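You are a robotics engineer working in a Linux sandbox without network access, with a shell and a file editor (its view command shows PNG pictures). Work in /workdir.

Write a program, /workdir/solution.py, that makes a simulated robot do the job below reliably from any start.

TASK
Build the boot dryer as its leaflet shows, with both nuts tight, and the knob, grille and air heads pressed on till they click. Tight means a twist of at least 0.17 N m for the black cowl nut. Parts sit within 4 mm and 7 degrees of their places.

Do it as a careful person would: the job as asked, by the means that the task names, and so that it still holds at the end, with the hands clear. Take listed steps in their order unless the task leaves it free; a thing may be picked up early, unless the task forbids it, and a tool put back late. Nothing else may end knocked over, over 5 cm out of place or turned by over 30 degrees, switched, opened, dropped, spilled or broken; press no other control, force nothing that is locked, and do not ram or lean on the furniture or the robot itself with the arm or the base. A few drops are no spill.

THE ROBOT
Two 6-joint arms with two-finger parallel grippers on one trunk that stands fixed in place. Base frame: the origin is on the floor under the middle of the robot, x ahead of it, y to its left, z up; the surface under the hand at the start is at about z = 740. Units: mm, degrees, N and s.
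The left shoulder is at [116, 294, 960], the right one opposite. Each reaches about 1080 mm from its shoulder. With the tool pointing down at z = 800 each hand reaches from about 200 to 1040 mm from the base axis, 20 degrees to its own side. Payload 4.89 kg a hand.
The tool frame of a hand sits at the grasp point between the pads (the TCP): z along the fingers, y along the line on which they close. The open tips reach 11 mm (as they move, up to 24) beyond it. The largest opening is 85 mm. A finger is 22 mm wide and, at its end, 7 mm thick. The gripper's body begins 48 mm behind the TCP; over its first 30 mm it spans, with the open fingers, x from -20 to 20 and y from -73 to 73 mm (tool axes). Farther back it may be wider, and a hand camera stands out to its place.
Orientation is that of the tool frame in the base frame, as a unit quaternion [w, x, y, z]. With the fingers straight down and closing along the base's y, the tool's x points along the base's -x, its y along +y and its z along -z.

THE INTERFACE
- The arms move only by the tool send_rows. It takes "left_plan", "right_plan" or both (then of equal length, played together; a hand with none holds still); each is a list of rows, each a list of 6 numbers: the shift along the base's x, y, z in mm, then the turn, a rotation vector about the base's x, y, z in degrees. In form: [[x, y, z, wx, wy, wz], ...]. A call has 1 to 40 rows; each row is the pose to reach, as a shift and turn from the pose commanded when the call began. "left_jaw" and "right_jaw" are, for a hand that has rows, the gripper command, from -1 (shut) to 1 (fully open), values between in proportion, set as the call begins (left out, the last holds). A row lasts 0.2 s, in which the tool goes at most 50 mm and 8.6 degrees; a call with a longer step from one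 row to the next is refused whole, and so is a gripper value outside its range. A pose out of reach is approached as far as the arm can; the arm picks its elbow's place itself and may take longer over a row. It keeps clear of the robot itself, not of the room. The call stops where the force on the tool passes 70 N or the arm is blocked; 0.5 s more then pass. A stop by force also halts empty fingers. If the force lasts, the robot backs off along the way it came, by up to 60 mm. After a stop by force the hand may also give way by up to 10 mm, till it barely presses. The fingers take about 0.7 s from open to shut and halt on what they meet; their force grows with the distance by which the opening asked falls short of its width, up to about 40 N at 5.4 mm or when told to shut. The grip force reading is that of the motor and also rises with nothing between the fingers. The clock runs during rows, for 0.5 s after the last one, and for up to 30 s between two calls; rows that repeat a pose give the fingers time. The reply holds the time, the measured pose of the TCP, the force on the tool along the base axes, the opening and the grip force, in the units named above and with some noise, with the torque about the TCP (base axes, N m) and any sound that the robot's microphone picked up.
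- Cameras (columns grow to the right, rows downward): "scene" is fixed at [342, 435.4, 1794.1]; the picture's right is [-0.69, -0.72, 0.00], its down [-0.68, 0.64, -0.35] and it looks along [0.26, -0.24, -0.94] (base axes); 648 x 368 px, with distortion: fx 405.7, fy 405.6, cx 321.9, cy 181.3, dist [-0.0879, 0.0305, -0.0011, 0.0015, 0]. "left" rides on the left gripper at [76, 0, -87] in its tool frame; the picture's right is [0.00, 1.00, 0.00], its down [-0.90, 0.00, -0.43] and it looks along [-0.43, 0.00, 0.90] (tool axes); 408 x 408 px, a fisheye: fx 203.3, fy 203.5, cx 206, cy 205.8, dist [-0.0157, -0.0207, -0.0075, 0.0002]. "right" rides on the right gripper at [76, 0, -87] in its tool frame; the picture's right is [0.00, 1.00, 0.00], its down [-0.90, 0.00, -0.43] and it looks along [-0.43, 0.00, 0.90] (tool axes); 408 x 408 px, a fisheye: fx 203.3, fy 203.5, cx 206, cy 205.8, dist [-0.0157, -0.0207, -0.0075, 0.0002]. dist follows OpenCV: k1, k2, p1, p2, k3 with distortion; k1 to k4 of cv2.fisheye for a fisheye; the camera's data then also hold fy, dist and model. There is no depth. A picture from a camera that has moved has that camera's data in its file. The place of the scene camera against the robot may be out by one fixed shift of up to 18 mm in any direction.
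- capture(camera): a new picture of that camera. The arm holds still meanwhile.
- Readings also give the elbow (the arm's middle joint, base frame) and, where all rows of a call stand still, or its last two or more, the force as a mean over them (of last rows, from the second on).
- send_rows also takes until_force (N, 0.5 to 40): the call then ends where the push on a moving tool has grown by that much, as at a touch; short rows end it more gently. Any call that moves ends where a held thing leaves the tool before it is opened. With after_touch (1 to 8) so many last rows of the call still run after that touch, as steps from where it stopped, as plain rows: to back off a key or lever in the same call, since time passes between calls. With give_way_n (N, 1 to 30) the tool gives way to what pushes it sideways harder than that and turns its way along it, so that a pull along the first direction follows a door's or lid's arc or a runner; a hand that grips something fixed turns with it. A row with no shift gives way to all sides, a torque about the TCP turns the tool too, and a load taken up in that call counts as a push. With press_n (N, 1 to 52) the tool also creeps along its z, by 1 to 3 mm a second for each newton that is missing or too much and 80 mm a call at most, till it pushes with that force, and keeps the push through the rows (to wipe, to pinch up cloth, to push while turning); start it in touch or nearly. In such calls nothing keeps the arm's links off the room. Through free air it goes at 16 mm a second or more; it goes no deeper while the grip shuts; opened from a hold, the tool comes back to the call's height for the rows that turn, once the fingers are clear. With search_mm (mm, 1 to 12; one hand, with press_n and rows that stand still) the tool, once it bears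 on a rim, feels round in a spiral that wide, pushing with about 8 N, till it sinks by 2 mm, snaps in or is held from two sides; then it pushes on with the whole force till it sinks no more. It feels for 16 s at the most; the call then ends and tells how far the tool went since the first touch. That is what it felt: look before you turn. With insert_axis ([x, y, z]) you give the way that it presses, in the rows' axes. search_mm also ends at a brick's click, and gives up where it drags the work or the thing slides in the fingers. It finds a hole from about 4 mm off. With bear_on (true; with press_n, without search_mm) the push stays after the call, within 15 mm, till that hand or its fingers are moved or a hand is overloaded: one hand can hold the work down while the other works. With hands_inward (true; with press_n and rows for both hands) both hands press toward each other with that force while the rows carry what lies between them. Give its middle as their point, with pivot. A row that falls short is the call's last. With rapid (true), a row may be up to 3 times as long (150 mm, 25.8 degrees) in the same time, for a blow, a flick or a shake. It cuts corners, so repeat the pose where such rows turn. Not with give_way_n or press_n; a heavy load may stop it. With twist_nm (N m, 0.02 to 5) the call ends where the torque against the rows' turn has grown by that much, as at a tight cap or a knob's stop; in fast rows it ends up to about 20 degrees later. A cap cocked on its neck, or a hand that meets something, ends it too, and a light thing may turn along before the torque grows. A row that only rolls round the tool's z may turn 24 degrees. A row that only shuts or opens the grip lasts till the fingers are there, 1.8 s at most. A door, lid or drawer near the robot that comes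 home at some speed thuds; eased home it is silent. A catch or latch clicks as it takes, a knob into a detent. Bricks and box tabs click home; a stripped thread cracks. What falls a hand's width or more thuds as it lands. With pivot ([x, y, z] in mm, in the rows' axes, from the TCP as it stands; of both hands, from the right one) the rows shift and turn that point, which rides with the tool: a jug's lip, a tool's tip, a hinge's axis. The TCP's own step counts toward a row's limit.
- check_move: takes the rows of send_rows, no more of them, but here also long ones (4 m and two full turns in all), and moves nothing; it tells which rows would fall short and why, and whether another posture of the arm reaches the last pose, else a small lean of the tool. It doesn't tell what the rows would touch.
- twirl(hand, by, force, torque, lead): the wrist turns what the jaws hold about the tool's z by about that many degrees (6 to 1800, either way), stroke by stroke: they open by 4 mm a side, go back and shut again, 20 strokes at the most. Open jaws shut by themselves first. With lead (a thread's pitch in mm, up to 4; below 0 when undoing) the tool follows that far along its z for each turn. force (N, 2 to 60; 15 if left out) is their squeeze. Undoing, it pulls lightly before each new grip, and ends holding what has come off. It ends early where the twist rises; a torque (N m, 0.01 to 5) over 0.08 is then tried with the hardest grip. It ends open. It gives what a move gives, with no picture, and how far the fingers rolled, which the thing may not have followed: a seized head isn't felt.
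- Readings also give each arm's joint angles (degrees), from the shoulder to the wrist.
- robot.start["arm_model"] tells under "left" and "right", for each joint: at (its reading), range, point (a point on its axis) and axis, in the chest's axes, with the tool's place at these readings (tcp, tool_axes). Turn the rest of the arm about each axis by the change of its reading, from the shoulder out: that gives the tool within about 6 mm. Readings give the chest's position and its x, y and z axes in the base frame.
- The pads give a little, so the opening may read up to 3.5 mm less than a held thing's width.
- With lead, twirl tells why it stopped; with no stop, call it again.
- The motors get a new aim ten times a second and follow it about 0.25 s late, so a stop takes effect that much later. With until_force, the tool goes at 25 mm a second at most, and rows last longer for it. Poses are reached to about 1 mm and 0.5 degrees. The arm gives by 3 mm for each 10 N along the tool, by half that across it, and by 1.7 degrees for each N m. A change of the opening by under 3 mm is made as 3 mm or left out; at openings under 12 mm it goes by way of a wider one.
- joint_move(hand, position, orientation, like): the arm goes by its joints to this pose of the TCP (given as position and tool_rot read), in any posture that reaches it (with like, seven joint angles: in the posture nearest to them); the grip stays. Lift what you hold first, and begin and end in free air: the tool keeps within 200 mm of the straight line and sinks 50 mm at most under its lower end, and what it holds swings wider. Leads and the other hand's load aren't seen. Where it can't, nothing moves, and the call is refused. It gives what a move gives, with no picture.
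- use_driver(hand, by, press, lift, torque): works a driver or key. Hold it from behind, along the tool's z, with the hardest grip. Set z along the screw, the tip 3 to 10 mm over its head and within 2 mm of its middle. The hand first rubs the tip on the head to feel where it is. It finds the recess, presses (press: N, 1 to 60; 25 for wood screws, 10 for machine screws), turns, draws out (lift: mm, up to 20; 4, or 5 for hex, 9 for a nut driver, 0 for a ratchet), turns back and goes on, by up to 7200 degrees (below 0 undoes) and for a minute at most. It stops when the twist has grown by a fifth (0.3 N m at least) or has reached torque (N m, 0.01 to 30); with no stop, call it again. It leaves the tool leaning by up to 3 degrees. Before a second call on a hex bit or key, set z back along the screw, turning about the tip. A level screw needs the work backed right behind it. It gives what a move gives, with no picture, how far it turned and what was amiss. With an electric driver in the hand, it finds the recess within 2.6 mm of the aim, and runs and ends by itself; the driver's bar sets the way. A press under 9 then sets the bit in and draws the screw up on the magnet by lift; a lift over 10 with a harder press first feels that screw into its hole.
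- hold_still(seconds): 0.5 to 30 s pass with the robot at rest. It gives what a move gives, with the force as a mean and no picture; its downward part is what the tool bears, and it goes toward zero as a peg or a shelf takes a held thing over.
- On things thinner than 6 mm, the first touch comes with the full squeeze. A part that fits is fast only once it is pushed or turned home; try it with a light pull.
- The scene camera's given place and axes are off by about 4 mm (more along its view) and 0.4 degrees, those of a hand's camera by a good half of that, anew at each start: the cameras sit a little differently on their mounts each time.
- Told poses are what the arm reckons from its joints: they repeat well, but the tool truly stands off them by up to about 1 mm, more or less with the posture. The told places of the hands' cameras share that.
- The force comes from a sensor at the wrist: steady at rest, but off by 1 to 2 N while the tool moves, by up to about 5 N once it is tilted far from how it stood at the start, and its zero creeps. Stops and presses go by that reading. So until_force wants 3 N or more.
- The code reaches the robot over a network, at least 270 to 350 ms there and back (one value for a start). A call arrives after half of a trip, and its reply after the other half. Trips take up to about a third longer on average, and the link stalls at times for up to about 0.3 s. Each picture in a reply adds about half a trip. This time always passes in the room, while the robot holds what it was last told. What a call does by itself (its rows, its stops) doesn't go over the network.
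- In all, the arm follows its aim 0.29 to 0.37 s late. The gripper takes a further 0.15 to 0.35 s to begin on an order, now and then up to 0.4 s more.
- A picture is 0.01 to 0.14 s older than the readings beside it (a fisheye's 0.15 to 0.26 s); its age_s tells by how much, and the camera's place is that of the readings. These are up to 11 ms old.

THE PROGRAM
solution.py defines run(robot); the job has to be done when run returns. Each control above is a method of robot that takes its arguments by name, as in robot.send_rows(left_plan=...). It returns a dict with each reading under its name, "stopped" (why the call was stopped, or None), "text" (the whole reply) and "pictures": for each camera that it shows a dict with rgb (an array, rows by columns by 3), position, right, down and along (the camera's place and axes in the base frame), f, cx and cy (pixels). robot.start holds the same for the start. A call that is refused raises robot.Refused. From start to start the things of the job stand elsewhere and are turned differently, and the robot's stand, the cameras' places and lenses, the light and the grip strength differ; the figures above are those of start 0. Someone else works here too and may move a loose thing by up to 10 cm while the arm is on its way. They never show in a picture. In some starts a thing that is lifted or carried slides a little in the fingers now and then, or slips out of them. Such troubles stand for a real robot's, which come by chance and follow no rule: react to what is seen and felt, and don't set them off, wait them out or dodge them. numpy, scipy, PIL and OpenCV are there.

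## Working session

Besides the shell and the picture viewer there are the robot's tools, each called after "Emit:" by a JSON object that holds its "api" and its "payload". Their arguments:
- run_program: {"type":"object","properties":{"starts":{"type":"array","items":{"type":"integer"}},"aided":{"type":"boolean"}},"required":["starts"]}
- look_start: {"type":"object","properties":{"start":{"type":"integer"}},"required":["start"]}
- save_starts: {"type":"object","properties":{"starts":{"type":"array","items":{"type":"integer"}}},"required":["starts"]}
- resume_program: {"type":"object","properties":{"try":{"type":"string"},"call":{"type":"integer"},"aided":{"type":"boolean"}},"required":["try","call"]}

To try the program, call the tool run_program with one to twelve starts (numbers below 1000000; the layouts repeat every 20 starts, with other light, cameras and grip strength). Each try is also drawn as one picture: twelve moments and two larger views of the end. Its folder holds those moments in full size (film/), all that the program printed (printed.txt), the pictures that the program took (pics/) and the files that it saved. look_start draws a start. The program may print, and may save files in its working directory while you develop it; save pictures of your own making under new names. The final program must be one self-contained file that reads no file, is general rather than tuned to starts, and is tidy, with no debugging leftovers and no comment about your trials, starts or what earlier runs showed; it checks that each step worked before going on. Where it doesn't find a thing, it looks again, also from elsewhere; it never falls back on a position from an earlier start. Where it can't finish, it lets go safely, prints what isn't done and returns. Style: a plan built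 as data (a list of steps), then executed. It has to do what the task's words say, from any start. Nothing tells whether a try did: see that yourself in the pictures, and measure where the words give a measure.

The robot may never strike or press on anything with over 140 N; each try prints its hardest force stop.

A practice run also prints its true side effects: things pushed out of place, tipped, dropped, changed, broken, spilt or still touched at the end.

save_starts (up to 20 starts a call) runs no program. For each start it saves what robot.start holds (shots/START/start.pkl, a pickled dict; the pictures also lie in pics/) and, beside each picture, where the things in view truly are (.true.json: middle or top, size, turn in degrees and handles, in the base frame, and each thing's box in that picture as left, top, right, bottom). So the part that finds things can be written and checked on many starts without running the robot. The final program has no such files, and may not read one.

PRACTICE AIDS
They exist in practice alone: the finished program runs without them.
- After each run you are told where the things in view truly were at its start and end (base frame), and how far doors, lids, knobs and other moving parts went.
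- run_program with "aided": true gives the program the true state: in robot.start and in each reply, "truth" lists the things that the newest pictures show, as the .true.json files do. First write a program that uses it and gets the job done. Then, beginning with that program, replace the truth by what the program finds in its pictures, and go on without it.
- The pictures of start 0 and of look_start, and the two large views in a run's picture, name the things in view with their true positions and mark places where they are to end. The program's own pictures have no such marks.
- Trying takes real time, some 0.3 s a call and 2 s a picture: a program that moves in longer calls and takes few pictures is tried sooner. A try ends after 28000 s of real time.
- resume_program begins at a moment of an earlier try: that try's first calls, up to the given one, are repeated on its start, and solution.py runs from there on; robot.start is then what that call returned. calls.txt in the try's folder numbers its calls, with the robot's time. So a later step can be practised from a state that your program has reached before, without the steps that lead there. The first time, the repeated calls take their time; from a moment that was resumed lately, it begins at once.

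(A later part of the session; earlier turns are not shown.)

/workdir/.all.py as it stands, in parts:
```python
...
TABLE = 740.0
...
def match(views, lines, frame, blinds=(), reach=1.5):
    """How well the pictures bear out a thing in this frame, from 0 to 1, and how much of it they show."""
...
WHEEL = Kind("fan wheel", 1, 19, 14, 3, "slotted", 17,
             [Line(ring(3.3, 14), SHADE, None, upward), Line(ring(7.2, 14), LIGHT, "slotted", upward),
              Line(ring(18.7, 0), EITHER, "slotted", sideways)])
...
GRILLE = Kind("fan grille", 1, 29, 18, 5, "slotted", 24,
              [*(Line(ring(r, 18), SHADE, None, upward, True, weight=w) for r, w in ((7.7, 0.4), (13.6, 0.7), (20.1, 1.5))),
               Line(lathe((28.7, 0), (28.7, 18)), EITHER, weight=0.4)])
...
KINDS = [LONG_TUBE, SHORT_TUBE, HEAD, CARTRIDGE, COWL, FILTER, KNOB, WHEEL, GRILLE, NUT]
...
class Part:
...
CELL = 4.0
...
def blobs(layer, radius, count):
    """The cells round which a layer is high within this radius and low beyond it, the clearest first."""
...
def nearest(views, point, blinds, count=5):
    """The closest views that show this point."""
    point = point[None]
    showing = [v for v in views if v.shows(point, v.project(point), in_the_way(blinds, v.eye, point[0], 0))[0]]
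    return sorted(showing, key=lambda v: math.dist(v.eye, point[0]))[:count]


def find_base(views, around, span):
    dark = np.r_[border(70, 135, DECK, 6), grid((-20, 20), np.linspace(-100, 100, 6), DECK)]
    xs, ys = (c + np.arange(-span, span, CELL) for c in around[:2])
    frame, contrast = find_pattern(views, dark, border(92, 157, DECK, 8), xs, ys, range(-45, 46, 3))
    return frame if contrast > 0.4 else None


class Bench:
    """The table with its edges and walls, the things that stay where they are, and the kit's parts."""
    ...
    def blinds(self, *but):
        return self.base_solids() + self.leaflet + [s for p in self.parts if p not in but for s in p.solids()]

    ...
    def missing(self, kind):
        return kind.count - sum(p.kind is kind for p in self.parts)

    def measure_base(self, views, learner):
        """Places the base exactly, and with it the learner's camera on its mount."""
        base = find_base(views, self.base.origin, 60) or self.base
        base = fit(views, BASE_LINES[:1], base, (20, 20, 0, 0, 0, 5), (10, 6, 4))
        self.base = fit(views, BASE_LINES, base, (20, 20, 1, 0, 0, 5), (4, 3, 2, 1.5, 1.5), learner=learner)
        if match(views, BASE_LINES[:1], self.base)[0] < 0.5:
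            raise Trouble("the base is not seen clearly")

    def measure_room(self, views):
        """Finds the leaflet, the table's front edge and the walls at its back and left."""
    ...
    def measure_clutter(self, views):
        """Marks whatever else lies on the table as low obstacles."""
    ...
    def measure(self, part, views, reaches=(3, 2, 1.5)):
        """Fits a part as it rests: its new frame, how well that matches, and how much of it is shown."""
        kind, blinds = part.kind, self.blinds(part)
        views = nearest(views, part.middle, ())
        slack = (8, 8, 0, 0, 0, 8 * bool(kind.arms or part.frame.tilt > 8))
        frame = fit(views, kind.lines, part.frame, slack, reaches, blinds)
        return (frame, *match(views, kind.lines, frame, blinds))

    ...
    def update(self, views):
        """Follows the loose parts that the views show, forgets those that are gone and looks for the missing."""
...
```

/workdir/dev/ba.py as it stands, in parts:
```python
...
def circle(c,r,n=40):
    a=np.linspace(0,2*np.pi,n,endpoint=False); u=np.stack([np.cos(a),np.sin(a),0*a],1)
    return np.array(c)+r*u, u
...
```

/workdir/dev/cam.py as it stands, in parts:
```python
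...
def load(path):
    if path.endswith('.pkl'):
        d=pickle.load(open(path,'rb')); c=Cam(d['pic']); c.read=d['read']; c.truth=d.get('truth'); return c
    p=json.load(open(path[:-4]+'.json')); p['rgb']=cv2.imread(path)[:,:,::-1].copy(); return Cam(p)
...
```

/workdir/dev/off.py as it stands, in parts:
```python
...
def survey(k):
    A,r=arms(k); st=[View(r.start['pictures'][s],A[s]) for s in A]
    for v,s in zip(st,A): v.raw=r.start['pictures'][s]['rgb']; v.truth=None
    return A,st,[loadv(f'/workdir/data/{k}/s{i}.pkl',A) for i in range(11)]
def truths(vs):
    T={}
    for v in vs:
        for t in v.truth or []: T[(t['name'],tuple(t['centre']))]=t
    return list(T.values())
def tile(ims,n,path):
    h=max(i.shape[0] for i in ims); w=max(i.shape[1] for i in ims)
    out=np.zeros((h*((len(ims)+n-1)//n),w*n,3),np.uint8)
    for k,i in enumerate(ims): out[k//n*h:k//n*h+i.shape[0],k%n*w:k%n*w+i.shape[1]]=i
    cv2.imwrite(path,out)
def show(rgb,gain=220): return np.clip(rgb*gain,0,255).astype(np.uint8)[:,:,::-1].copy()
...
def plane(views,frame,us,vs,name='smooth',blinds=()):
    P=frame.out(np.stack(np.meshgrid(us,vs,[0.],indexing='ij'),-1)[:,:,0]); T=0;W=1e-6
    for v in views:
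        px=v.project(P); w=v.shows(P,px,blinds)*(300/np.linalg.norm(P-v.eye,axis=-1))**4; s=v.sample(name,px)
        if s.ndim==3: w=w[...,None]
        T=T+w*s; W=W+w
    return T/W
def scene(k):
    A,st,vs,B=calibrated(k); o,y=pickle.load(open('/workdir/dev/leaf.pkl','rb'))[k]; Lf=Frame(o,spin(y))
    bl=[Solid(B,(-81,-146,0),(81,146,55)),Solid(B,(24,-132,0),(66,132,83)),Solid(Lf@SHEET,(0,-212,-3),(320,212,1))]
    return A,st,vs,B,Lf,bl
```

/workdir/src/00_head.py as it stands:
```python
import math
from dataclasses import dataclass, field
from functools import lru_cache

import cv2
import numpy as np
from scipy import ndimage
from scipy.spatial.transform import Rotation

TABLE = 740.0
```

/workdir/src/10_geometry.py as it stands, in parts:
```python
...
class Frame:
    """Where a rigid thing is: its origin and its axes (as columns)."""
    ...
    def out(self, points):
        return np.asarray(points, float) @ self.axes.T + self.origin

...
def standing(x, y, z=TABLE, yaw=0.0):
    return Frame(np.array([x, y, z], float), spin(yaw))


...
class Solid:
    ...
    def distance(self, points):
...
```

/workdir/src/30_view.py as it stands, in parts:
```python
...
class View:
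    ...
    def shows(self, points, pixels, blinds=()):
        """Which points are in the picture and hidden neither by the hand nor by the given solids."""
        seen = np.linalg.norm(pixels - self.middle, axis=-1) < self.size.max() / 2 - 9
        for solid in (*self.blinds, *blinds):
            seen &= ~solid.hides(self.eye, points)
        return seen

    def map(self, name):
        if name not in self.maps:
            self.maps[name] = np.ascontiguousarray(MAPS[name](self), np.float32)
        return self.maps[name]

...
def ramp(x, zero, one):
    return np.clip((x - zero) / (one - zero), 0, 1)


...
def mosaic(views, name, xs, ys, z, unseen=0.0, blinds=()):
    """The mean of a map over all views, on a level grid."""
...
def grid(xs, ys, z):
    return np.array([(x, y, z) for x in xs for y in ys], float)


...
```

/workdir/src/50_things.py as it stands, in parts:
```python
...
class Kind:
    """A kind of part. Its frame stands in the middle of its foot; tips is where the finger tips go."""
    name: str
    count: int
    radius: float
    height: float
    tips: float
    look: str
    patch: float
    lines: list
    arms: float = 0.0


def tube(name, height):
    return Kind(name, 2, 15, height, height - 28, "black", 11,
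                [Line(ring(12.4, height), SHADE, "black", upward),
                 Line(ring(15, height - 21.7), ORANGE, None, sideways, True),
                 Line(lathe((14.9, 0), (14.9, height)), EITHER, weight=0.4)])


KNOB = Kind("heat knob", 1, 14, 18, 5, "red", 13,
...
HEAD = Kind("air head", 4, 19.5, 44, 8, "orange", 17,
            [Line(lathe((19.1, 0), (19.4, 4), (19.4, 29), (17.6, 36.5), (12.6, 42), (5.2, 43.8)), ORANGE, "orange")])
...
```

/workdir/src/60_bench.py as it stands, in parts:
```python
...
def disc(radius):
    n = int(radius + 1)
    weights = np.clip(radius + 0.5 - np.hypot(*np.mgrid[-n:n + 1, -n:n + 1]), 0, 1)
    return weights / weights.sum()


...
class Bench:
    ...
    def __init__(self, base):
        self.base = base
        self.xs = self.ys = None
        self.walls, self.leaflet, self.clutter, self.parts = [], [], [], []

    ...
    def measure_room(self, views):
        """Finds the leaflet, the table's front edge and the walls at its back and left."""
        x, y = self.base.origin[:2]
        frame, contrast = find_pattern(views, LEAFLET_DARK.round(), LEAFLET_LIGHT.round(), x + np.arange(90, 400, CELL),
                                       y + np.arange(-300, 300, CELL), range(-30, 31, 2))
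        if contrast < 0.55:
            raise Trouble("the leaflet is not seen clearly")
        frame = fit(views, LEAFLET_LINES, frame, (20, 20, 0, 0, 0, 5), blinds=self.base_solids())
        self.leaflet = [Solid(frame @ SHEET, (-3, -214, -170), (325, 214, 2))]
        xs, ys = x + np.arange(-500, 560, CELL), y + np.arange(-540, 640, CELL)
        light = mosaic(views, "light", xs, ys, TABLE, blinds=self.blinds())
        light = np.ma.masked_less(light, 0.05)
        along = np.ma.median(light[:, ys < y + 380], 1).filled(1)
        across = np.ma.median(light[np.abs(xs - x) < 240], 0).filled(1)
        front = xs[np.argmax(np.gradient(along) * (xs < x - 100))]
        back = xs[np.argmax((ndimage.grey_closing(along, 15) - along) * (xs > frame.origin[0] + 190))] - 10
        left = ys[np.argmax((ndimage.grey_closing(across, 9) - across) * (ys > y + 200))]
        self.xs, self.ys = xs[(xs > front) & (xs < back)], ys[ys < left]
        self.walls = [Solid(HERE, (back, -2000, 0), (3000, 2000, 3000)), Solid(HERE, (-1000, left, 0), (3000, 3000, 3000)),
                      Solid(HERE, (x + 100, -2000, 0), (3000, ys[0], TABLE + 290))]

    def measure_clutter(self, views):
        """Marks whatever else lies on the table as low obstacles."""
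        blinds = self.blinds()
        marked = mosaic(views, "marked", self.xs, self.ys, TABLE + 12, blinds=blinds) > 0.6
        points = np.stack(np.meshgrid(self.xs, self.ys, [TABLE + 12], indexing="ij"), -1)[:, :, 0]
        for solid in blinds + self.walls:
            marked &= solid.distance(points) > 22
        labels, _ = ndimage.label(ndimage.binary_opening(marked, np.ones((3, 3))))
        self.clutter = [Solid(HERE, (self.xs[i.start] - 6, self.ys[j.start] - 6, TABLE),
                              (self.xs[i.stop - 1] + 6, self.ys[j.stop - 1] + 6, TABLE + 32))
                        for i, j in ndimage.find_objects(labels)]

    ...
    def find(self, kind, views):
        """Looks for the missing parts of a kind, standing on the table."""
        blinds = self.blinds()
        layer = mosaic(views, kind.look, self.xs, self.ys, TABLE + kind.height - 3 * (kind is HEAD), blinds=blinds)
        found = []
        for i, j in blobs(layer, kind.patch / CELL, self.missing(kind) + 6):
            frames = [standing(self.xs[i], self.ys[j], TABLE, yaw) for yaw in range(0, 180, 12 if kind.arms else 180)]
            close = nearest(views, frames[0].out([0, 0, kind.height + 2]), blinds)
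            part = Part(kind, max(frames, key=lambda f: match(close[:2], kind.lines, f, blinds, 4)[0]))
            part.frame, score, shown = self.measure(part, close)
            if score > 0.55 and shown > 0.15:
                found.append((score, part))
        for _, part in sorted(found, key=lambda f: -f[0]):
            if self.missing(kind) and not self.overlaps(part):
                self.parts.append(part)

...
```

```bash
cd /workdir && cat dev/off.py dev/dbg.py dev/e6.py dev/e7.py dev/t21.py; ls runs | tail -30; ls
```

```text
"""offline loading of saved views"""
import glob,pickle,sys,os,time
src=''.join(open(f).read() for f in sorted(glob.glob('/workdir/src/*.py')))
exec(compile(src,'/workdir/.all.py','exec')); open('/workdir/.all.py','w').write(src)
class Fake:
    def __init__(s,start): s.start=start
def arms(k):
    r=Fake(pickle.load(open(f'/workdir/shots/{k%20}/start.pkl','rb'))); return {s:Arm(r,s) for s in('left','right')},r
def loadv(path,A):
    d=pickle.load(open(path,'rb')); a=A[d.get('side','left')]; a.note(d['read']); v=View(d['pic'],a); v.truth=d.get('truth'); v.raw=d['pic']['rgb']; v.name=os.path.basename(path); return v
def survey(k):
    A,r=arms(k); st=[View(r.start['pictures'][s],A[s]) for s in A]
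    for v,s in zip(st,A): v.raw=r.start['pictures'][s]['rgb']; v.truth=None
    return A,st,[loadv(f'/workdir/data/{k}/s{i}.pkl',A) for i in range(11)]
def truths(vs):
    T={}
    for v in vs:
        for t in v.truth or []: T[(t['name'],tuple(t['centre']))]=t
    return list(T.values())
def tile(ims,n,path):
    h=max(i.shape[0] for i in ims); w=max(i.shape[1] for i in ims)
    out=np.zeros((h*((len(ims)+n-1)//n),w*n,3),np.uint8)
    for k,i in enumerate(ims): out[k//n*h:k//n*h+i.shape[0],k%n*w:k%n*w+i.shape[1]]=i
    cv2.imwrite(path,out)
def show(rgb,gain=220): return np.clip(rgb*gain,0,255).astype(np.uint8)[:,:,::-1].copy()
def calibrated(k):
    A,st,vs=survey(k); o,y,ml,mr=pickle.load(open('/workdir/dev/bases.pkl','rb'))[k]
    A['left'].mount=ml; A['right'].mount=mr
    return A,st,vs,Frame(o,spin(y))
def plane(views,frame,us,vs,name='smooth',blinds=()):
    P=frame.out(np.stack(np.meshgrid(us,vs,[0.],indexing='ij'),-1)[:,:,0]); T=0;W=1e-6
    for v in views:
        px=v.project(P); w=v.shows(P,px,blinds)*(300/np.linalg.norm(P-v.eye,axis=-1))**4; s=v.sample(name,px)
        if s.ndim==3: w=w[...,None]
        T=T+w*s; W=W+w
    return T/W
def scene(k):
    A,st,vs,B=calibrated(k); o,y=pickle.load(open('/workdir/dev/leaf.pkl','rb'))[k]; Lf=Frame(o,spin(y))
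    bl=[Solid(B,(-81,-146,0),(81,146,55)),Solid(B,(24,-132,0),(66,132,83)),Solid(Lf@SHEET,(0,-212,-3),(320,212,1))]
    return A,st,vs,B,Lf,bl
import pickle
SK=('joint angles','elbow','chest','allow a turn','tool_rot')
def tell(a,tag):
    o='right' if a.side=='left' else 'left'
    print(tag,'|',' | '.join(l.replace(a.side+'_','')[:70] for l in a.reply['text'].split('\n') if not l.startswith(o) and not any(k in l for k in SK)),flush=True)
def snap(a,name):
    r=a.robot.capture(camera=a.side); pickle.dump({'side':a.side,'pic':r['pictures'][a.side],'read':{k:v for k,v in a.reply.items() if k!='pictures'},'truth':r.get('truth')},open(name+'.pkl','wb')); return View(r['pictures'][a.side],a)
import pickle
SK=('joint angles','elbow','chest','allow a turn','tool_rot')
def tell(a,tag):
    o='right' if a.side=='left' else 'left'
    print(tag,'|',' | '.join(l.replace(a.side+'_','')[:70] for l in a.reply['text'].split('\n') if not l.startswith(o) and not any(k in l for k in SK)),flush=True)
def snap(a,name):
    r=a.robot.capture(camera=a.side); pickle.dump({'pic':r['pictures'][a.side],'read':{k:v for k,v in a.reply.items() if k!='pictures'},'truth':r.get('truth')},open(name+'.pkl','wb')); return r
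def truth(r,name): print('   TRUTH',[(t['centre'],t['yaw'],t['tilt'],t['foot_top_z']) for t in r.get('truth',[]) if t['name']==name])
def gpose(xy,dia,tip,yaw,t,z0=740):
    p=pose([*xy,z0+tip+8*math.cos(math.radians(t))+11*abs(math.sin(math.radians(t)))],yaw,t)
    p[:3]-=(tip_reach(dia)-8)*attitude(p)[:,2]; return p
def pick(a,xy,dia,tip,yaw,t,name,safe):
    p=gpose(xy,dia,tip,yaw,t); print(name,'wall',607-(lambda b:(b[:,1]+b[:,3]).max())(a.link_balls(a.solve(p))))
    a.move(at_height(a.pose,safe),at_height(p,safe),raised(p,60),gap=dia+14); snap(a,name+'_pre')
    a.lower(p[2],5,5); a.grip(0); tell(a,name+' grip'); a.move(raised(p,40)); snap(a,name+'_held')
def put(a,xy,z,dia,tip,yaw,t,name,tn,safe,depth,forces):
    p=gpose(xy,dia,tip,yaw,t,z)
    a.move(at_height(a.pose,safe),at_height(p,safe),p); a.move(p); snap(a,name+'_over'); off=p[2]-z
    for f in forces:
        a.lower(p[2]-depth,f,1.5); tell(a,f'{name} F{f} foot {a.pose[2]-off:.1f}')
    snap(a,name+'_in'); a.grip(dia+12); a.move(raised(a.pose,50)); truth(snap(a,name+'_done'),tn)
def run(robot):
    a=Arm(robot,'left'); b=Arm(robot,'right'); b.move(pose([350,-600,1100]))
    S=lambda i:(718.7,149.2+(i-1.5)*73.8)
    pick(a,(817,467),41,8,140,-22,'filter',960)
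    put(a,(634.4,185.2),838,41,8,0,-22,'filter','dust filter',960,30,[4])
    pick(a,(430,-93),58,5,-80,0,'grille',960)
    put(a,(634.4,185.2),845,58,5,-90,0,'grille','fan grille',960,35,[5,15,28])
    pick(a,(912,379),20,30,60,0,'cart',960)
    put(a,S(3),832,20,30,0,0,'cart','cedar cartridge',960,45,[4])
    pick(a,(769,351),30,62,-30,0,'tube',960)
    put(a,S(3),850,30,62,-90,0,'tube','short air tube',990,60,[4,12])
    pick(a,(515,182),39,8,-50,0,'head',960)
    put(a,S(3),910,39,8,-90,0,'head','air head',980,50,[5,15,28])
def coarse_base(views):
    return find_pattern(views,np.r_[border(70,135,55,6),grid((-20,20),np.linspace(-100,100,6),55)],border(92,157,55,8),np.arange(300,900,4.),np.arange(-300,600,4.),range(-30,31,3))
def run(robot):
    a=Arm(robot,'left'); b=Arm(robot,'right')
    views=[View(robot.start['pictures'][x.side],x) for x in (a,b)]
    base,sc=coarse_base(views); print(base.origin,base.yaw,sc)
    P=lambda x,y,z,yaw,t:pose(base.out([x,y,z]),yaw,t)
    k=0
    def look(arm,p):
        nonlocal k
        if arm.solve(p) is None: print('unsolved',k,p.round())
        elif not arm.reaches(p): print('unreach',k,p.round())
        else:
            ok=arm.move(p,settle=2); snap(arm,f's{k}')
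            if not ok: tell(arm,'short')
        k+=1
    look(b,P(-70,-300,270,0,0)); look(b,P(80,-300,270,0,-20))
    b.move(pose([380,-600,1080]))
    for p in ((-70,220,270,0,0),(80,220,270,0,-20),(80,0,270,0,-20),(80,-180,270,0,-20),(-70,-200,270,0,0),(-70,0,270,0,0),(0,-60,210,-90,0),(10,0,200,0,0),(0,60,210,90,0)):
        look(a,P(*p))
from off import *
R={}
for k in map(int,sys.argv[1:]):
    A,st,vs=survey(k); T=truths(vs); t=time.time(); vs=vs[2:]
    b=Bench(find_base(st,np.array([600,150.]),400)); b.measure_base(vs,A['left']); b.measure_room(vs); t1=time.time(); ok=b.update(vs); t2=time.time(); b.measure_clutter(vs)
    o=b.base.origin; e=[]
    for p in b.parts:
        d=min([np.linalg.norm(p.frame.origin[:2]-x['centre'][:2]) for x in T if p.kind.name in x['name']]); 
        if p.kind is not HEAD or d<10: e.append(d)
    sc=[(round(float(b.measure(p,vs)[1]),2),p.kind.name) for p in b.parts]
    print(k,ok,len(b.parts),'edges',round(b.xs[0]-o[0]),round(b.xs[-1]-o[0]),round(b.ys[-1]-o[1]),'err %.1f'%max(e),sorted(sc)[:2],'clutter',[tuple((c.middle-o)[:2].astype(int).tolist()) for c in b.clutter],round(t1-t,1),round(t2-t1,1),round(time.time()-t2,1),flush=True)
002_start4
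003_start0
004_start0
005_start0
006_start0
007_start0
008_start0
009_start0
009_start1
009_start2
009_start3
009_start4
009_start5
010_start10
010_start11
010_start12
010_start13
010_start6
010_start7
010_start8
010_start9
011_start14
011_start15
011_start16
011_start17
011_start18
011_start19
data
dev
pics
runs
shots
solution.py
src
start0
```

View /workdir/start0/pics/000_scene.png

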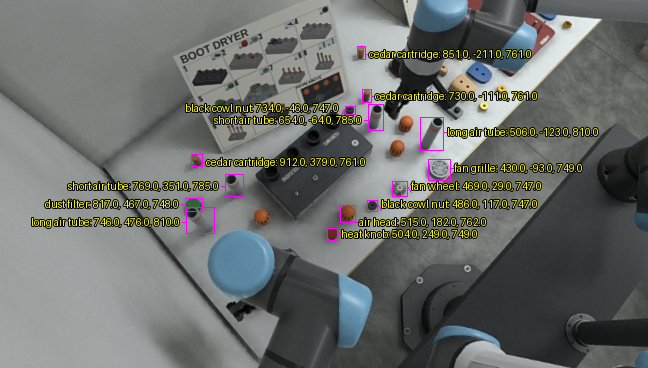

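```bash
cd /workdir/dev && cat > t22.py <<'EOF'
from off import *
for k in map(int,sys.argv[1:]):
    A,st,vs=survey(k); T=truths(vs); vs=vs[2:]
    b=Bench(find_base(st,np.array([600,150.]),400)); b.measure_base(vs,A['left']); b.measure_room(vs); ok=b.update(vs); b.measure_clutter(vs)
    o=b.base.origin
    print(k,o.round(),[kd.name for kd in KINDS if b.missing(kd)])
    for x in T:
        d=min([np.linalg.norm(p.frame.origin[:2]-x['centre'][:2]) for p in b.parts])
        if d>6: print('  not found',x['name'],(np.array(x['centre'])-o).round())
    im=show(plane(vs,Frame(np.array([0,0,755.])),np.arange(o[0]+450,o[0]-300,-1.5),np.arange(o[1]+480,o[1]-520,-1.5)))
    for p in b.parts:
        c=(int((o[1]+480-p.frame.origin[1])/1.5),int((o[0]+450-p.frame.origin[0])/1.5)); cv2.circle(im,c,int(p.kind.radius/1.5),(0,255,0),1)
    for s in b.clutter:
        f=lambda q:(int((o[1]+480-q[1])/1.5),int((o[0]+450-q[0])/1.5)); cv2.rectangle(im,f(s.low),f(s.high),(0,0,255),1)
    cv2.imwrite(f'/workdir/pics/m{k}.png',im)
EOF
export OMP_NUM_THREADS=1; (python t22.py 0 4 & python t22.py 7 6; wait); cd ../pics; python -c "
import cv2,numpy as np
i=[cv2.imread(f'm{k}.png') for k in (0,4,7,6)]; cv2.imwrite('m.png',np.vstack([np.hstack(i[:2]),np.hstack(i[2:])]))"
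```

```text
7 [522. 149. 739.] ['fan wheel']
  not found fan wheel [  51. -205.    8.]
6 [674. 199. 740.] []
0 [674. 149. 740.] ['fan grille']
  not found fan grille [-244. -242.    9.]
4 [623. 151. 740.] ['fan grille']
  not found fan grille [  48. -286.    9.]
```

View /workdir/pics/m.png

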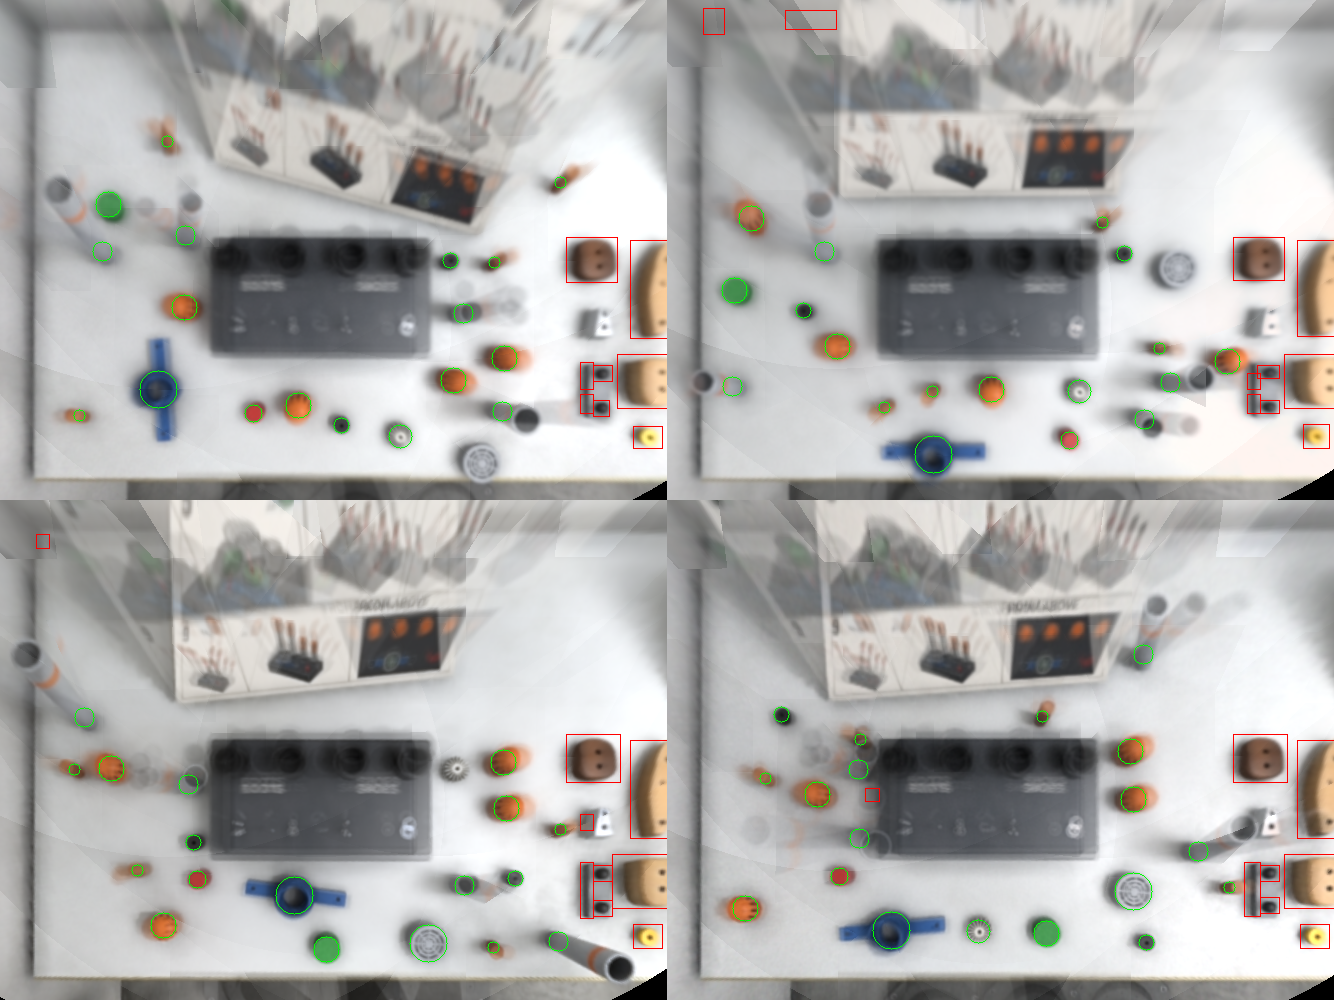

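```bash
cd /workdir/dev && cat > t23.py <<'EOF'
from off import *
for k in map(int,sys.argv[1:]):
    A,st,vs,B,Lf,bl=scene(k); T=truths(vs); vs=vs[2:]
    b=Bench(B); b.measure_room(vs)
    for kind in (GRILLE,WHEEL):
        x=[t for t in T if t['name']==kind.name][0]
        layer = mosaic(vs, kind.look, b.xs, b.ys, TABLE + kind.height, blinds=b.blinds())
        bs=blobs(layer,kind.patch/CELL,30)
        d=[np.hypot(b.xs[i]-x['centre'][0],b.ys[j]-x['centre'][1]) for i,j in bs]
        r=int(np.argmin(d)); i,j=bs[r]
        p=Part(kind,standing(b.xs[i],b.ys[j])); close=nearest(vs,p.frame.out([0,0,kind.height+2]),b.blinds())
        f,s,sh=b.measure(p,close)
        print(k,kind.name,'rank',r,'d %.1f'%d[r],'fit err %.1f'%np.linalg.norm(f.origin[:2]-x['centre'][:2]),'score %.2f shown %.2f'%(s,sh),[ (int(np.linalg.norm(v.eye-f.origin)),[round(float(match([v],[l],f,b.blinds())[0]),2) for l in kind.lines]) for v in close[:3]])
EOF
export OMP_NUM_THREADS=1; (python t23.py 0 4 7 1 2 3 5 6 8 9 >a.txt & python t23.py 10 11 12 13 14 15 16 17 18 19 >b.txt; wait); cat a.txt b.txt
```

```text
0 fan grille rank 1 d 21.6 fit err 19.8 score 0.29 shown 1.14 [(372, [0.29, 0.42, 0.18, 0.36]), (427, [0.1, 0.4, 0.24, 0.36])]
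0 fan wheel rank 0 d 0.7 fit err 0.6 score 0.94 shown 2.62 [(336, [0.98, 0.91, 0.82]), (365, [0.97, 0.87, 0.92]), (377, [0.97, 0.92, 0.76])]
4 fan grille rank 14 d 2.4 fit err 0.5 score 0.64 shown 2.69 [(351, [0.87, 0.63, 0.98, 0.36]), (412, [0.01, 0.09, 0.83, 0.46]), (426, [0.06, 0.26, 0.85, 0.69])]
4 fan wheel rank 0 d 3.8 fit err 1.5 score 0.94 shown 2.71 [(330, [0.98, 0.92, 0.63]), (349, [0.97, 0.91, 0.81]), (362, [0.97, 0.95, 0.0])]
7 fan grille rank 1 d 4.1 fit err 2.4 score 0.90 shown 1.76 [(366, [0.92, 0.96, 0.98, 0.72]), (400, [0.77, 0.89, 0.98, 0.6]), (408, [0.46, 0.59, 0.98, 0.71])]
7 fan wheel rank 0 d 8.2 fit err 11.2 score 0.42 shown 2.45 [(332, [0.63, 0.54, 0.0]), (365, [0.4, 0.66, 0.0]), (367, [0.34, 0.2, 0.0])]
1 fan grille rank 2 d 1.5 fit err 0.7 score 0.72 shown 2.45 [(359, [0.91, 0.75, 0.98, 0.58]), (373, [0.68, 0.32, 0.97, 0.58]), (402, [0.11, 0.12, 0.86, 0.69])]
1 fan wheel rank 0 d 2.8 fit err 1.1 score 0.95 shown 2.64 [(336, [0.98, 0.97, 0.91]), (369, [0.97, 0.8, 0.93]), (372, [0.97, 0.95, 0.8])]
2 fan grille rank 1 d 3.1 fit err 1.3 score 0.83 shown 1.02 [(378, [0.93, 0.94, 0.98, 0.42]), (479, [0.31, 0.24, 0.93, 0.68])]
2 fan wheel rank 0 d 9.7 fit err 1.0 score 0.73 shown 1.24 [(409, [0.96, 0.92, 0.86]), (512, [0.57, 0.48, 0.88]), (521, [0.64, 0.57, 0.76])]
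3 fan grille rank 1 d 2.4 fit err 1.0 score 0.83 shown 3.12 [(330, [0.94, 0.97, 0.98, 0.58]), (377, [0.87, 0.48, 0.97, 0.54]), (383, [0.85, 0.64, 0.98, 0.51])]
3 fan wheel rank 0 d 0.8 fit err 0.1 score 0.96 shown 2.95 [(298, [0.98, 0.98, 0.7]), (330, [0.98, 0.98, 0.69]), (331, [0.98, 0.98, 0.78])]
5 fan grille rank 1 d 2.2 fit err 0.6 score 0.81 shown 1.11 [(370, [0.93, 0.95, 0.98, 0.28]), (445, [0.37, 0.34, 0.93, 0.48])]
5 fan wheel rank 0 d 2.3 fit err 0.8 score 0.96 shown 2.19 [(357, [0.97, 0.95, 0.81]), (370, [0.97, 0.97, 0.79]), (395, [0.97, 0.97, 0.88])]
6 fan grille rank 1 d 2.0 fit err 1.0 score 0.86 shown 2.13 [(361, [0.93, 0.93, 0.98, 0.75]), (371, [0.77, 0.58, 0.98, 0.61]), (421, [0.83, 0.52, 0.97, 0.53])]
6 fan wheel rank 0 d 2.1 fit err 0.7 score 0.96 shown 2.68 [(318, [0.98, 0.98, 0.68]), (355, [0.97, 0.91, 0.71]), (358, [0.97, 0.97, 0.82])]
8 fan grille rank 1 d 1.7 fit err 1.1 score 0.89 shown 2.36 [(346, [0.92, 0.87, 0.97, 0.51]), (359, [0.93, 0.96, 0.98, 0.72]), (386, [0.56, 0.34, 0.96, 0.6])]
8 fan wheel rank 0 d 5.0 fit err 1.1 score 0.95 shown 0.76 [(385, [0.97, 0.95, 0.9]), (496, [0.95, 0.73, 0.87])]
9 fan grille rank 0 d 0.5 fit err 1.1 score 0.84 shown 2.15 [(359, [0.91, 0.95, 0.98, 0.8]), (369, [0.75, 0.6, 0.98, 0.52]), (420, [0.56, 0.53, 0.97, 0.53])]
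9 fan wheel rank 0 d 3.1 fit err 1.0 score 0.95 shown 2.76 [(323, [0.98, 0.98, 0.84]), (352, [0.97, 0.97, 0.93]), (358, [0.97, 0.89, 0.46])]
10 fan grille rank 1 d 3.1 fit err 1.8 score 0.88 shown 2.31 [(350, [0.84, 0.75, 0.98, 0.42]), (358, [0.93, 0.95, 0.98, 0.75]), (399, [0.84, 0.79, 0.98, 0.56])]
10 fan wheel rank 0 d 6.1 fit err 2.7 score 0.88 shown 1.94 [(369, [0.97, 0.97, 0.67]), (442, [0.96, 0.87, 0.82]), (454, [0.93, 0.72, 0.45])]
11 fan grille rank 1 d 0.9 fit err 1.1 score 0.80 shown 3.00 [(342, [0.92, 0.96, 0.98, 0.62]), (388, [0.63, 0.35, 0.98, 0.51]), (391, [0.59, 0.41, 0.96, 0.62])]
11 fan wheel rank 0 d 3.3 fit err 1.6 score 0.95 shown 0.76 [(389, [0.97, 0.97, 0.91]), (499, [0.95, 0.73, 0.87])]
12 fan grille rank 1 d 1.1 fit err 0.5 score 0.86 shown 1.03 [(378, [0.93, 0.96, 0.98, 0.62]), (473, [0.25, 0.46, 0.97, 0.51])]
12 fan wheel rank 0 d 5.0 fit err 0.7 score 0.94 shown 1.63 [(359, [0.97, 0.97, 0.0]), (375, [0.97, 0.97, 0.88]), (417, [0.96, 0.93, 0.91])]
13 fan grille rank 1 d 1.7 fit err 1.1 score 0.81 shown 0.95 [(388, [0.65, 0.92, 0.98, 0.59]), (500, [0.41, 0.38, 0.8, 0.6])]
13 fan wheel rank 0 d 1.5 fit err 1.0 score 0.95 shown 2.38 [(338, [0.98, 0.97, 0.48]), (384, [0.95, 0.96, 0.9]), (391, [0.97, 0.85, 0.93])]
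14 fan grille rank 0 d 1.7 fit err 1.2 score 0.90 shown 3.54 [(327, [0.94, 0.93, 0.98, 0.53]), (352, [0.83, 0.73, 0.98, 0.43]), (367, [0.91, 0.94, 0.98, 0.74])]
14 fan wheel rank 0 d 6.7 fit err 2.9 score 0.74 shown 1.05 [(400, [0.97, 0.81, 0.77]), (469, [0.87, 0.55, 0.83]), (498, [0.55, 0.33, 0.48])]
15 fan grille rank 0 d 0.4 fit err 1.0 score 0.90 shown 1.21 [(362, [0.93, 0.96, 0.98, 0.6]), (414, [0.74, 0.6, 0.97, 0.64])]
15 fan wheel rank 6 d 6.3 fit err 0.5 score 0.78 shown 1.16 [(383, [0.97, 0.94, 0.68]), (433, [0.61, 0.54, 0.48]), (485, [0.87, 0.69, 0.55])]
16 fan grille rank 1 d 3.5 fit err 2.2 score 0.85 shown 2.94 [(335, [0.93, 0.93, 0.97, 0.43]), (365, [0.85, 0.93, 0.97, 0.69]), (367, [0.84, 0.71, 0.98, 0.6])]
16 fan wheel rank 0 d 2.3 fit err 2.3 score 0.95 shown 1.67 [(360, [0.97, 0.97, 0.0]), (367, [0.97, 0.97, 0.86]), (409, [0.96, 0.94, 0.91])]
17 fan grille rank 1 d 0.8 fit err 0.4 score 0.94 shown 3.37 [(331, [0.94, 0.97, 0.98, 0.63]), (359, [0.86, 0.78, 0.98, 0.46]), (365, [0.93, 0.96, 0.98, 0.66])]
17 fan wheel rank 0 d 3.9 fit err 0.4 score 0.98 shown 2.34 [(335, [0.98, 0.96, 0.0]), (358, [0.97, 0.89, 0.94]), (365, [0.97, 0.97, 0.0])]
18 fan grille rank 1 d 3.2 fit err 1.4 score 0.75 shown 1.74 [(384, [0.69, 0.82, 0.98, 0.47]), (433, [0.54, 0.5, 0.88, 0.54]), (459, [0.46, 0.28, 0.71, 0.74])]
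18 fan wheel rank 0 d 4.0 fit err 1.5 score 0.92 shown 1.47 [(363, [0.97, 0.97, 0.0]), (406, [0.96, 0.88, 0.81]), (413, [0.95, 0.78, 0.91])]
19 fan grille rank 1 d 2.0 fit err 0.5 score 0.88 shown 3.02 [(336, [0.94, 0.82, 0.98, 0.6]), (356, [0.84, 0.66, 0.98, 0.57]), (361, [0.93, 0.93, 0.98, 0.62])]
19 fan wheel rank 0 d 5.9 fit err 0.6 score 0.96 shown 2.36 [(340, [0.97, 0.97, 0.46]), (393, [0.97, 0.86, 0.92]), (395, [0.97, 0.92, 0.87])]
```

```bash
cd /workdir && python - <<'EOF'
import json,glob,collections
Z=collections.defaultdict(set)
for f in glob.glob('shots/*/pics/*scene*.true.json'):
    k=int(f.split('/')[1]); d=json.load(open(f))
    d=d if isinstance(d,list) else d.get('things',d)
    for t in d:
        if 'foot_top_z' in t: Z[k].add(t['foot_top_z'][0])
print(sorted((k,sorted(v)) for k,v in Z.items()))
EOF
grep -h -i -E "twirl|rolled|stroke" runs/00[3-8]_start0/printed.txt | cut -c1-600 | head -20; ls runs/007_start0 | head -50
```

```text
[(0, [740.0]), (1, [740.0]), (2, [740.0]), (3, [740.0]), (4, [740.0]), (5, [740.0]), (6, [740.0]), (7, [740.0]), (8, [740.0]), (9, [740.0]), (10, [740.0]), (11, [740.0]), (12, [740.0]), (13, [740.0]), (14, [740.0]), (15, [740.0]), (16, [740.0]), (17, [740.0]), (18, [740.0]), (19, [740.0])]
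twirl | time: 161.1 | position: [634.1, 249.5, 839.2] | wrist_force: [0.4, 0.0, 0.0] | mean force: [0.46, 0.11, 1.53] | moment: [0.0, 0.05, 0.0] | finger_gap: 0.0 | gripper_force: 30.6 | fingers rolled: 0.0 | strokes: 0 | stopped: the jaws are shut, and hold nothing
twirl {'by': 720, 'lead': 1.0, 'torque': 0.25} | time: 208.2 | position: [633.6, 249.9, 831.8] | wrist_force: [0.3, 0.0, 0.3] | mean force: [0.78, 0.62, 0.04] | moment: [-0.01, 0.05, 0.0] | finger_gap: 37.2 | gripper_force: 0.1 | fingers rolled: 720.0 | strokes: 5
twirl {'by': 1800, 'lead': 1.0, 'torque': 0.25} | time: 276.8 | position: [633.9, 250.0, 830.0] | wrist_force: [0.3, 0.2, 0.5] | mean force: [0.41, 0.15, 0.47] | moment: [-0.03, 0.03, -0.01] | finger_gap: 36.5 | gripper_force: 0.0 | fingers rolled: 970.0 | strokes: 6
twirl {'by': 1800, 'lead': 1.0, 'torque': 0.25} | time: 327.6 | position: [633.6, 250.3, 829.0] | wrist_force: [0.4, -0.1, 0.4] | mean force: [0.29, -0.23, 0.22] | moment: [0.01, 0.08, -0.02] | finger_gap: 36.5 | gripper_force: 0.1 | fingers rolled: 483.0 | strokes: 5 | stopped: the twist at the wrist rose to the torque asked for
twirl {'by': 1800, 'lead': 1.0, 'torque': 0.25} | time: 342.6 | position: [633.5, 250.1, 829.1] | wrist_force: [0.6, 0.1, 0.3] | mean force: [0.28, 0.15, 0.3] | moment: [-0.01, 0.1, 0.0] | finger_gap: 36.5 | gripper_force: 0.1 | fingers rolled: 0.0 | strokes: 2 | stopped: the twist at the wrist rose to the torque asked for
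arm.pkl
arm.png
calls.txt
film
film.png
g0_0.pkl
g0_0.png
g0_40.pkl
g0_40.png
g0_85.pkl
g0_85.png
g90_0.pkl
g90_0.png
g90_40.pkl
g90_40.png
g90_85.pkl
g90_85.png
nut_tw2.pkl
nut_tw2.png
own_0.pkl
own_0.png
own_40.pkl
own_40.png
own_85.pkl
own_85.png
pics
printed.txt
solution.py
```

```bash
cd /workdir && ls dev; grep -l twirl dev/*.py; cat runs/006_start0/calls.txt | tail -40 | cut -c1-200
```

```text
a.txt
b.txt
ba.py
bases.pkl
cam.py
dbg.py
e1.py
e2.py
e3.py
e4.py
e5.py
e6.py
e7.py
kin.py
leaf.pkl
mv.py
off.py
t1.py
t10.py
t11.py
t12.py
t13.py
t14.py
t15.py
t16.py
t17.py
t18.py
t19.py
t2.py
t20.py
t21.py
t22.py
t23.py
t3.py
t4.py
t5.py
t6.py
t7.py
t8.py
t9.py
v0.pkl
dev/e3.py
dev/e4.py
dev/e5.py
56 101.0 s send_rows
57 101.4 s capture
58 103.4 s send_rows
59 105.9 s send_rows
60 107.5 s send_rows
61 107.8 s capture
62 109.6 s send_rows
63 113.0 s send_rows
64 114.6 s send_rows
65 116.1 s send_rows
66 116.4 s capture
67 121.2 s send_rows
68 124.2 s send_rows
69 124.5 s capture
70 126.8 s send_rows
71 128.4 s send_rows
72 128.8 s capture
73 130.2 s send_rows
74 131.6 s send_rows
75 133.4 s send_rows
76 135.2 s send_rows
77 135.6 s capture
78 137.6 s send_rows
79 140.0 s send_rows
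80 141.6 s send_rows
81 141.9 s capture
82 143.7 s send_rows
83 145.8 s send_rows
84 147.4 s send_rows
85 148.8 s send_rows
86 149.2 s capture
87 151.6 s send_rows
88 154.6 s send_rows
89 155.0 s capture
90 208.2 s twirl
91 208.6 s capture
92 209.9 s send_rows
93 276.8 s twirl
94 277.2 s capture
95 278.6 s send_rows
```

```bash
cd /workdir && python - <<'EOF'
import re
p='src/00_head.py'; s=open(p).read()
s=s.replace("import math\n","import heapq\nimport math\n").replace("from functools import lru_cache\n","from functools import lru_cache\nfrom itertools import islice\n")
open(p,'w').write(s)
p='src/60_bench.py'; s=open(p).read()
s=s.replace("""        back = xs[np.argmax((ndimage.grey_closing(along, 15) - along) * (xs > frame.origin[0] + 190))] - 10
""","""        back = xs[np.argmax((ndimage.grey_closing(along, 15) - along) * (np.abs(xs - frame.origin[0] - 260) < 70))] - 10
""")
s=s.replace("""        layer = mosaic(views, kind.look, self.xs, self.ys, TABLE + kind.height - 3 * (kind is HEAD), blinds=blinds)
        found = []
        for i, j in blobs(layer, kind.patch / CELL, self.missing(kind) + 6):
            frames = [standing(self.xs[i], self.ys[j], TABLE, yaw) for yaw in range(0, 180, 12 if kind.arms else 180)]
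            close = nearest(views, frames[0].out([0, 0, kind.height + 2]), blinds)
            part = Part(kind, max(frames, key=lambda f: match(close[:2], kind.lines, f, blinds, 4)[0]))
""","""        layer = mosaic(views, kind.look, self.xs, self.ys, TABLE + kind.height - 3 * (kind in (HEAD, WHEEL)), blinds=blinds)
        if kind.look == "slotted":
            layer *= ramp(cv2.filter2D(mosaic(views, "marked", self.xs, self.ys, TABLE + kind.height), -1, disc(5)), 0.7, 0.45)
        found = []
        for i, j in blobs(layer, kind.patch / CELL, self.missing(kind) + 6):
            frames = [standing(self.xs[i] + dx, self.ys[j] + dy, TABLE, yaw) for dx, dy, yaw in kind.tries]
            close = nearest(views, frames[0].out([0, 0, kind.height + 2]), blinds)
            part = Part(kind, max(frames, key=lambda f: match(close[:2], kind.lines, f, blinds, 4)[0]))
""")
s=s.replace("self.xs, self.ys = xs[(xs > front) & (xs < back)], ys[ys < left]","self.xs, self.ys, self.front = xs[(xs > front - 24) & (xs < back)], ys[ys < left], front")
s=s.replace("self.xs = self.ys = None","self.xs = self.ys = self.front = None")
s=s.replace("""            marked &= solid.distance(points) > 22
""","""            marked &= solid.distance(points) > 22
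        marked[self.xs < self.front + 8] = False
""")
open(p,'w').write(s)
p='src/50_things.py'; s=open(p).read()
s=s.replace("""    arms: float = 0.0

""","""    arms: float = 0.0

    @property
    def tries(self):
        \"\"\"Shifts and turns from which to start a fit, round the place where the part's look shows.\"\"\"
        if self.arms:
            return [(0, 0, yaw) for yaw in range(0, 180, 12)]
        return grid((0, -8, 8), (0, -8, 8), 0) if self.look == "slotted" else [(0, 0, 0)]

""",1)
open(p,'w').write(s)
EOF
cd dev; export OMP_NUM_THREADS=1; (python t23.py 0 4 7 15 >a.txt & python t21.py 0 4 7 15 18 > b.txt; wait); cat b.txt | cut -c1-200
```

```text
0 True 19 edges -292 420 440 err 1.8 [(0.79, 'fan grille'), (0.81, 'heat knob')] clutter [(-206, -492), (-162, -422), (-156, -400), (-122, -496), (-114, -400), (-110, -424), (16, -506), (60, -408)] 3.
4 False 18 edges -292 424 440 err 2.0 [(0.72, 'cowl nut'), (0.77, 'cedar cartridge')] clutter [(-204, -494), (-160, -424), (-156, -400), (-122, -496), (-122, -400), (-108, -422), (18, -506), (62, -408
7 True 19 edges -292 416 440 err 2.6 [(0.8, 'cowl nut'), (0.85, 'dust filter')] clutter [(-204, -492), (-136, -400), (-162, -424), (-122, -492), (-110, -424), (16, -506), (-34, -400), (62, -410), (388
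15 True 19 edges -292 420 440 err 1.2 [(0.77, 'cowl nut'), (0.82, 'cedar cartridge')] clutter [(-204, -492), (-134, -400), (-158, -424), (-122, -494), (-108, -424), (16, -506), (62, -410), (390, 160)]
18 True 19 edges -292 440 440 err 1.6 [(0.75, 'fan grille'), (0.81, 'cowl nut')] clutter [(-204, -492), (-134, -400), (-158, -424), (-120, -494), (-108, -424), (16, -506), (62, -410), (390, 290), (410
```

```bash
cd /workdir/dev && cat > t24.py <<'EOF'
from off import *
ims=[]
for k in (4,0,15,18):
    A,st,vs,B,Lf,bl=scene(k); vs=vs[2:]
    b=Bench(B); b.measure_room(vs); blinds=b.blinds()
    layer=mosaic(vs,'slotted',b.xs,b.ys,TABLE+18,blinds=blinds)
    l2=layer*ramp(cv2.filter2D(mosaic(vs,"marked",b.xs,b.ys,TABLE+18),-1,disc(5)),0.7,0.45)
    for L in (layer,l2):
        im=cv2.resize(show(np.repeat(L[::-1,::-1,None],3,2),250),None,fx=2,fy=2,interpolation=0)
        for n,(i,j) in enumerate(blobs(L,6,7)): cv2.circle(im,(int(2*(len(b.ys)-j)),int(2*(len(b.xs)-i))),14,(0,255,0),1)
        ims.append(im)
tile(ims,2,'/workdir/pics/m.png')
EOF
OMP_NUM_THREADS=1 python t24.py
```

```text
(no output)
```

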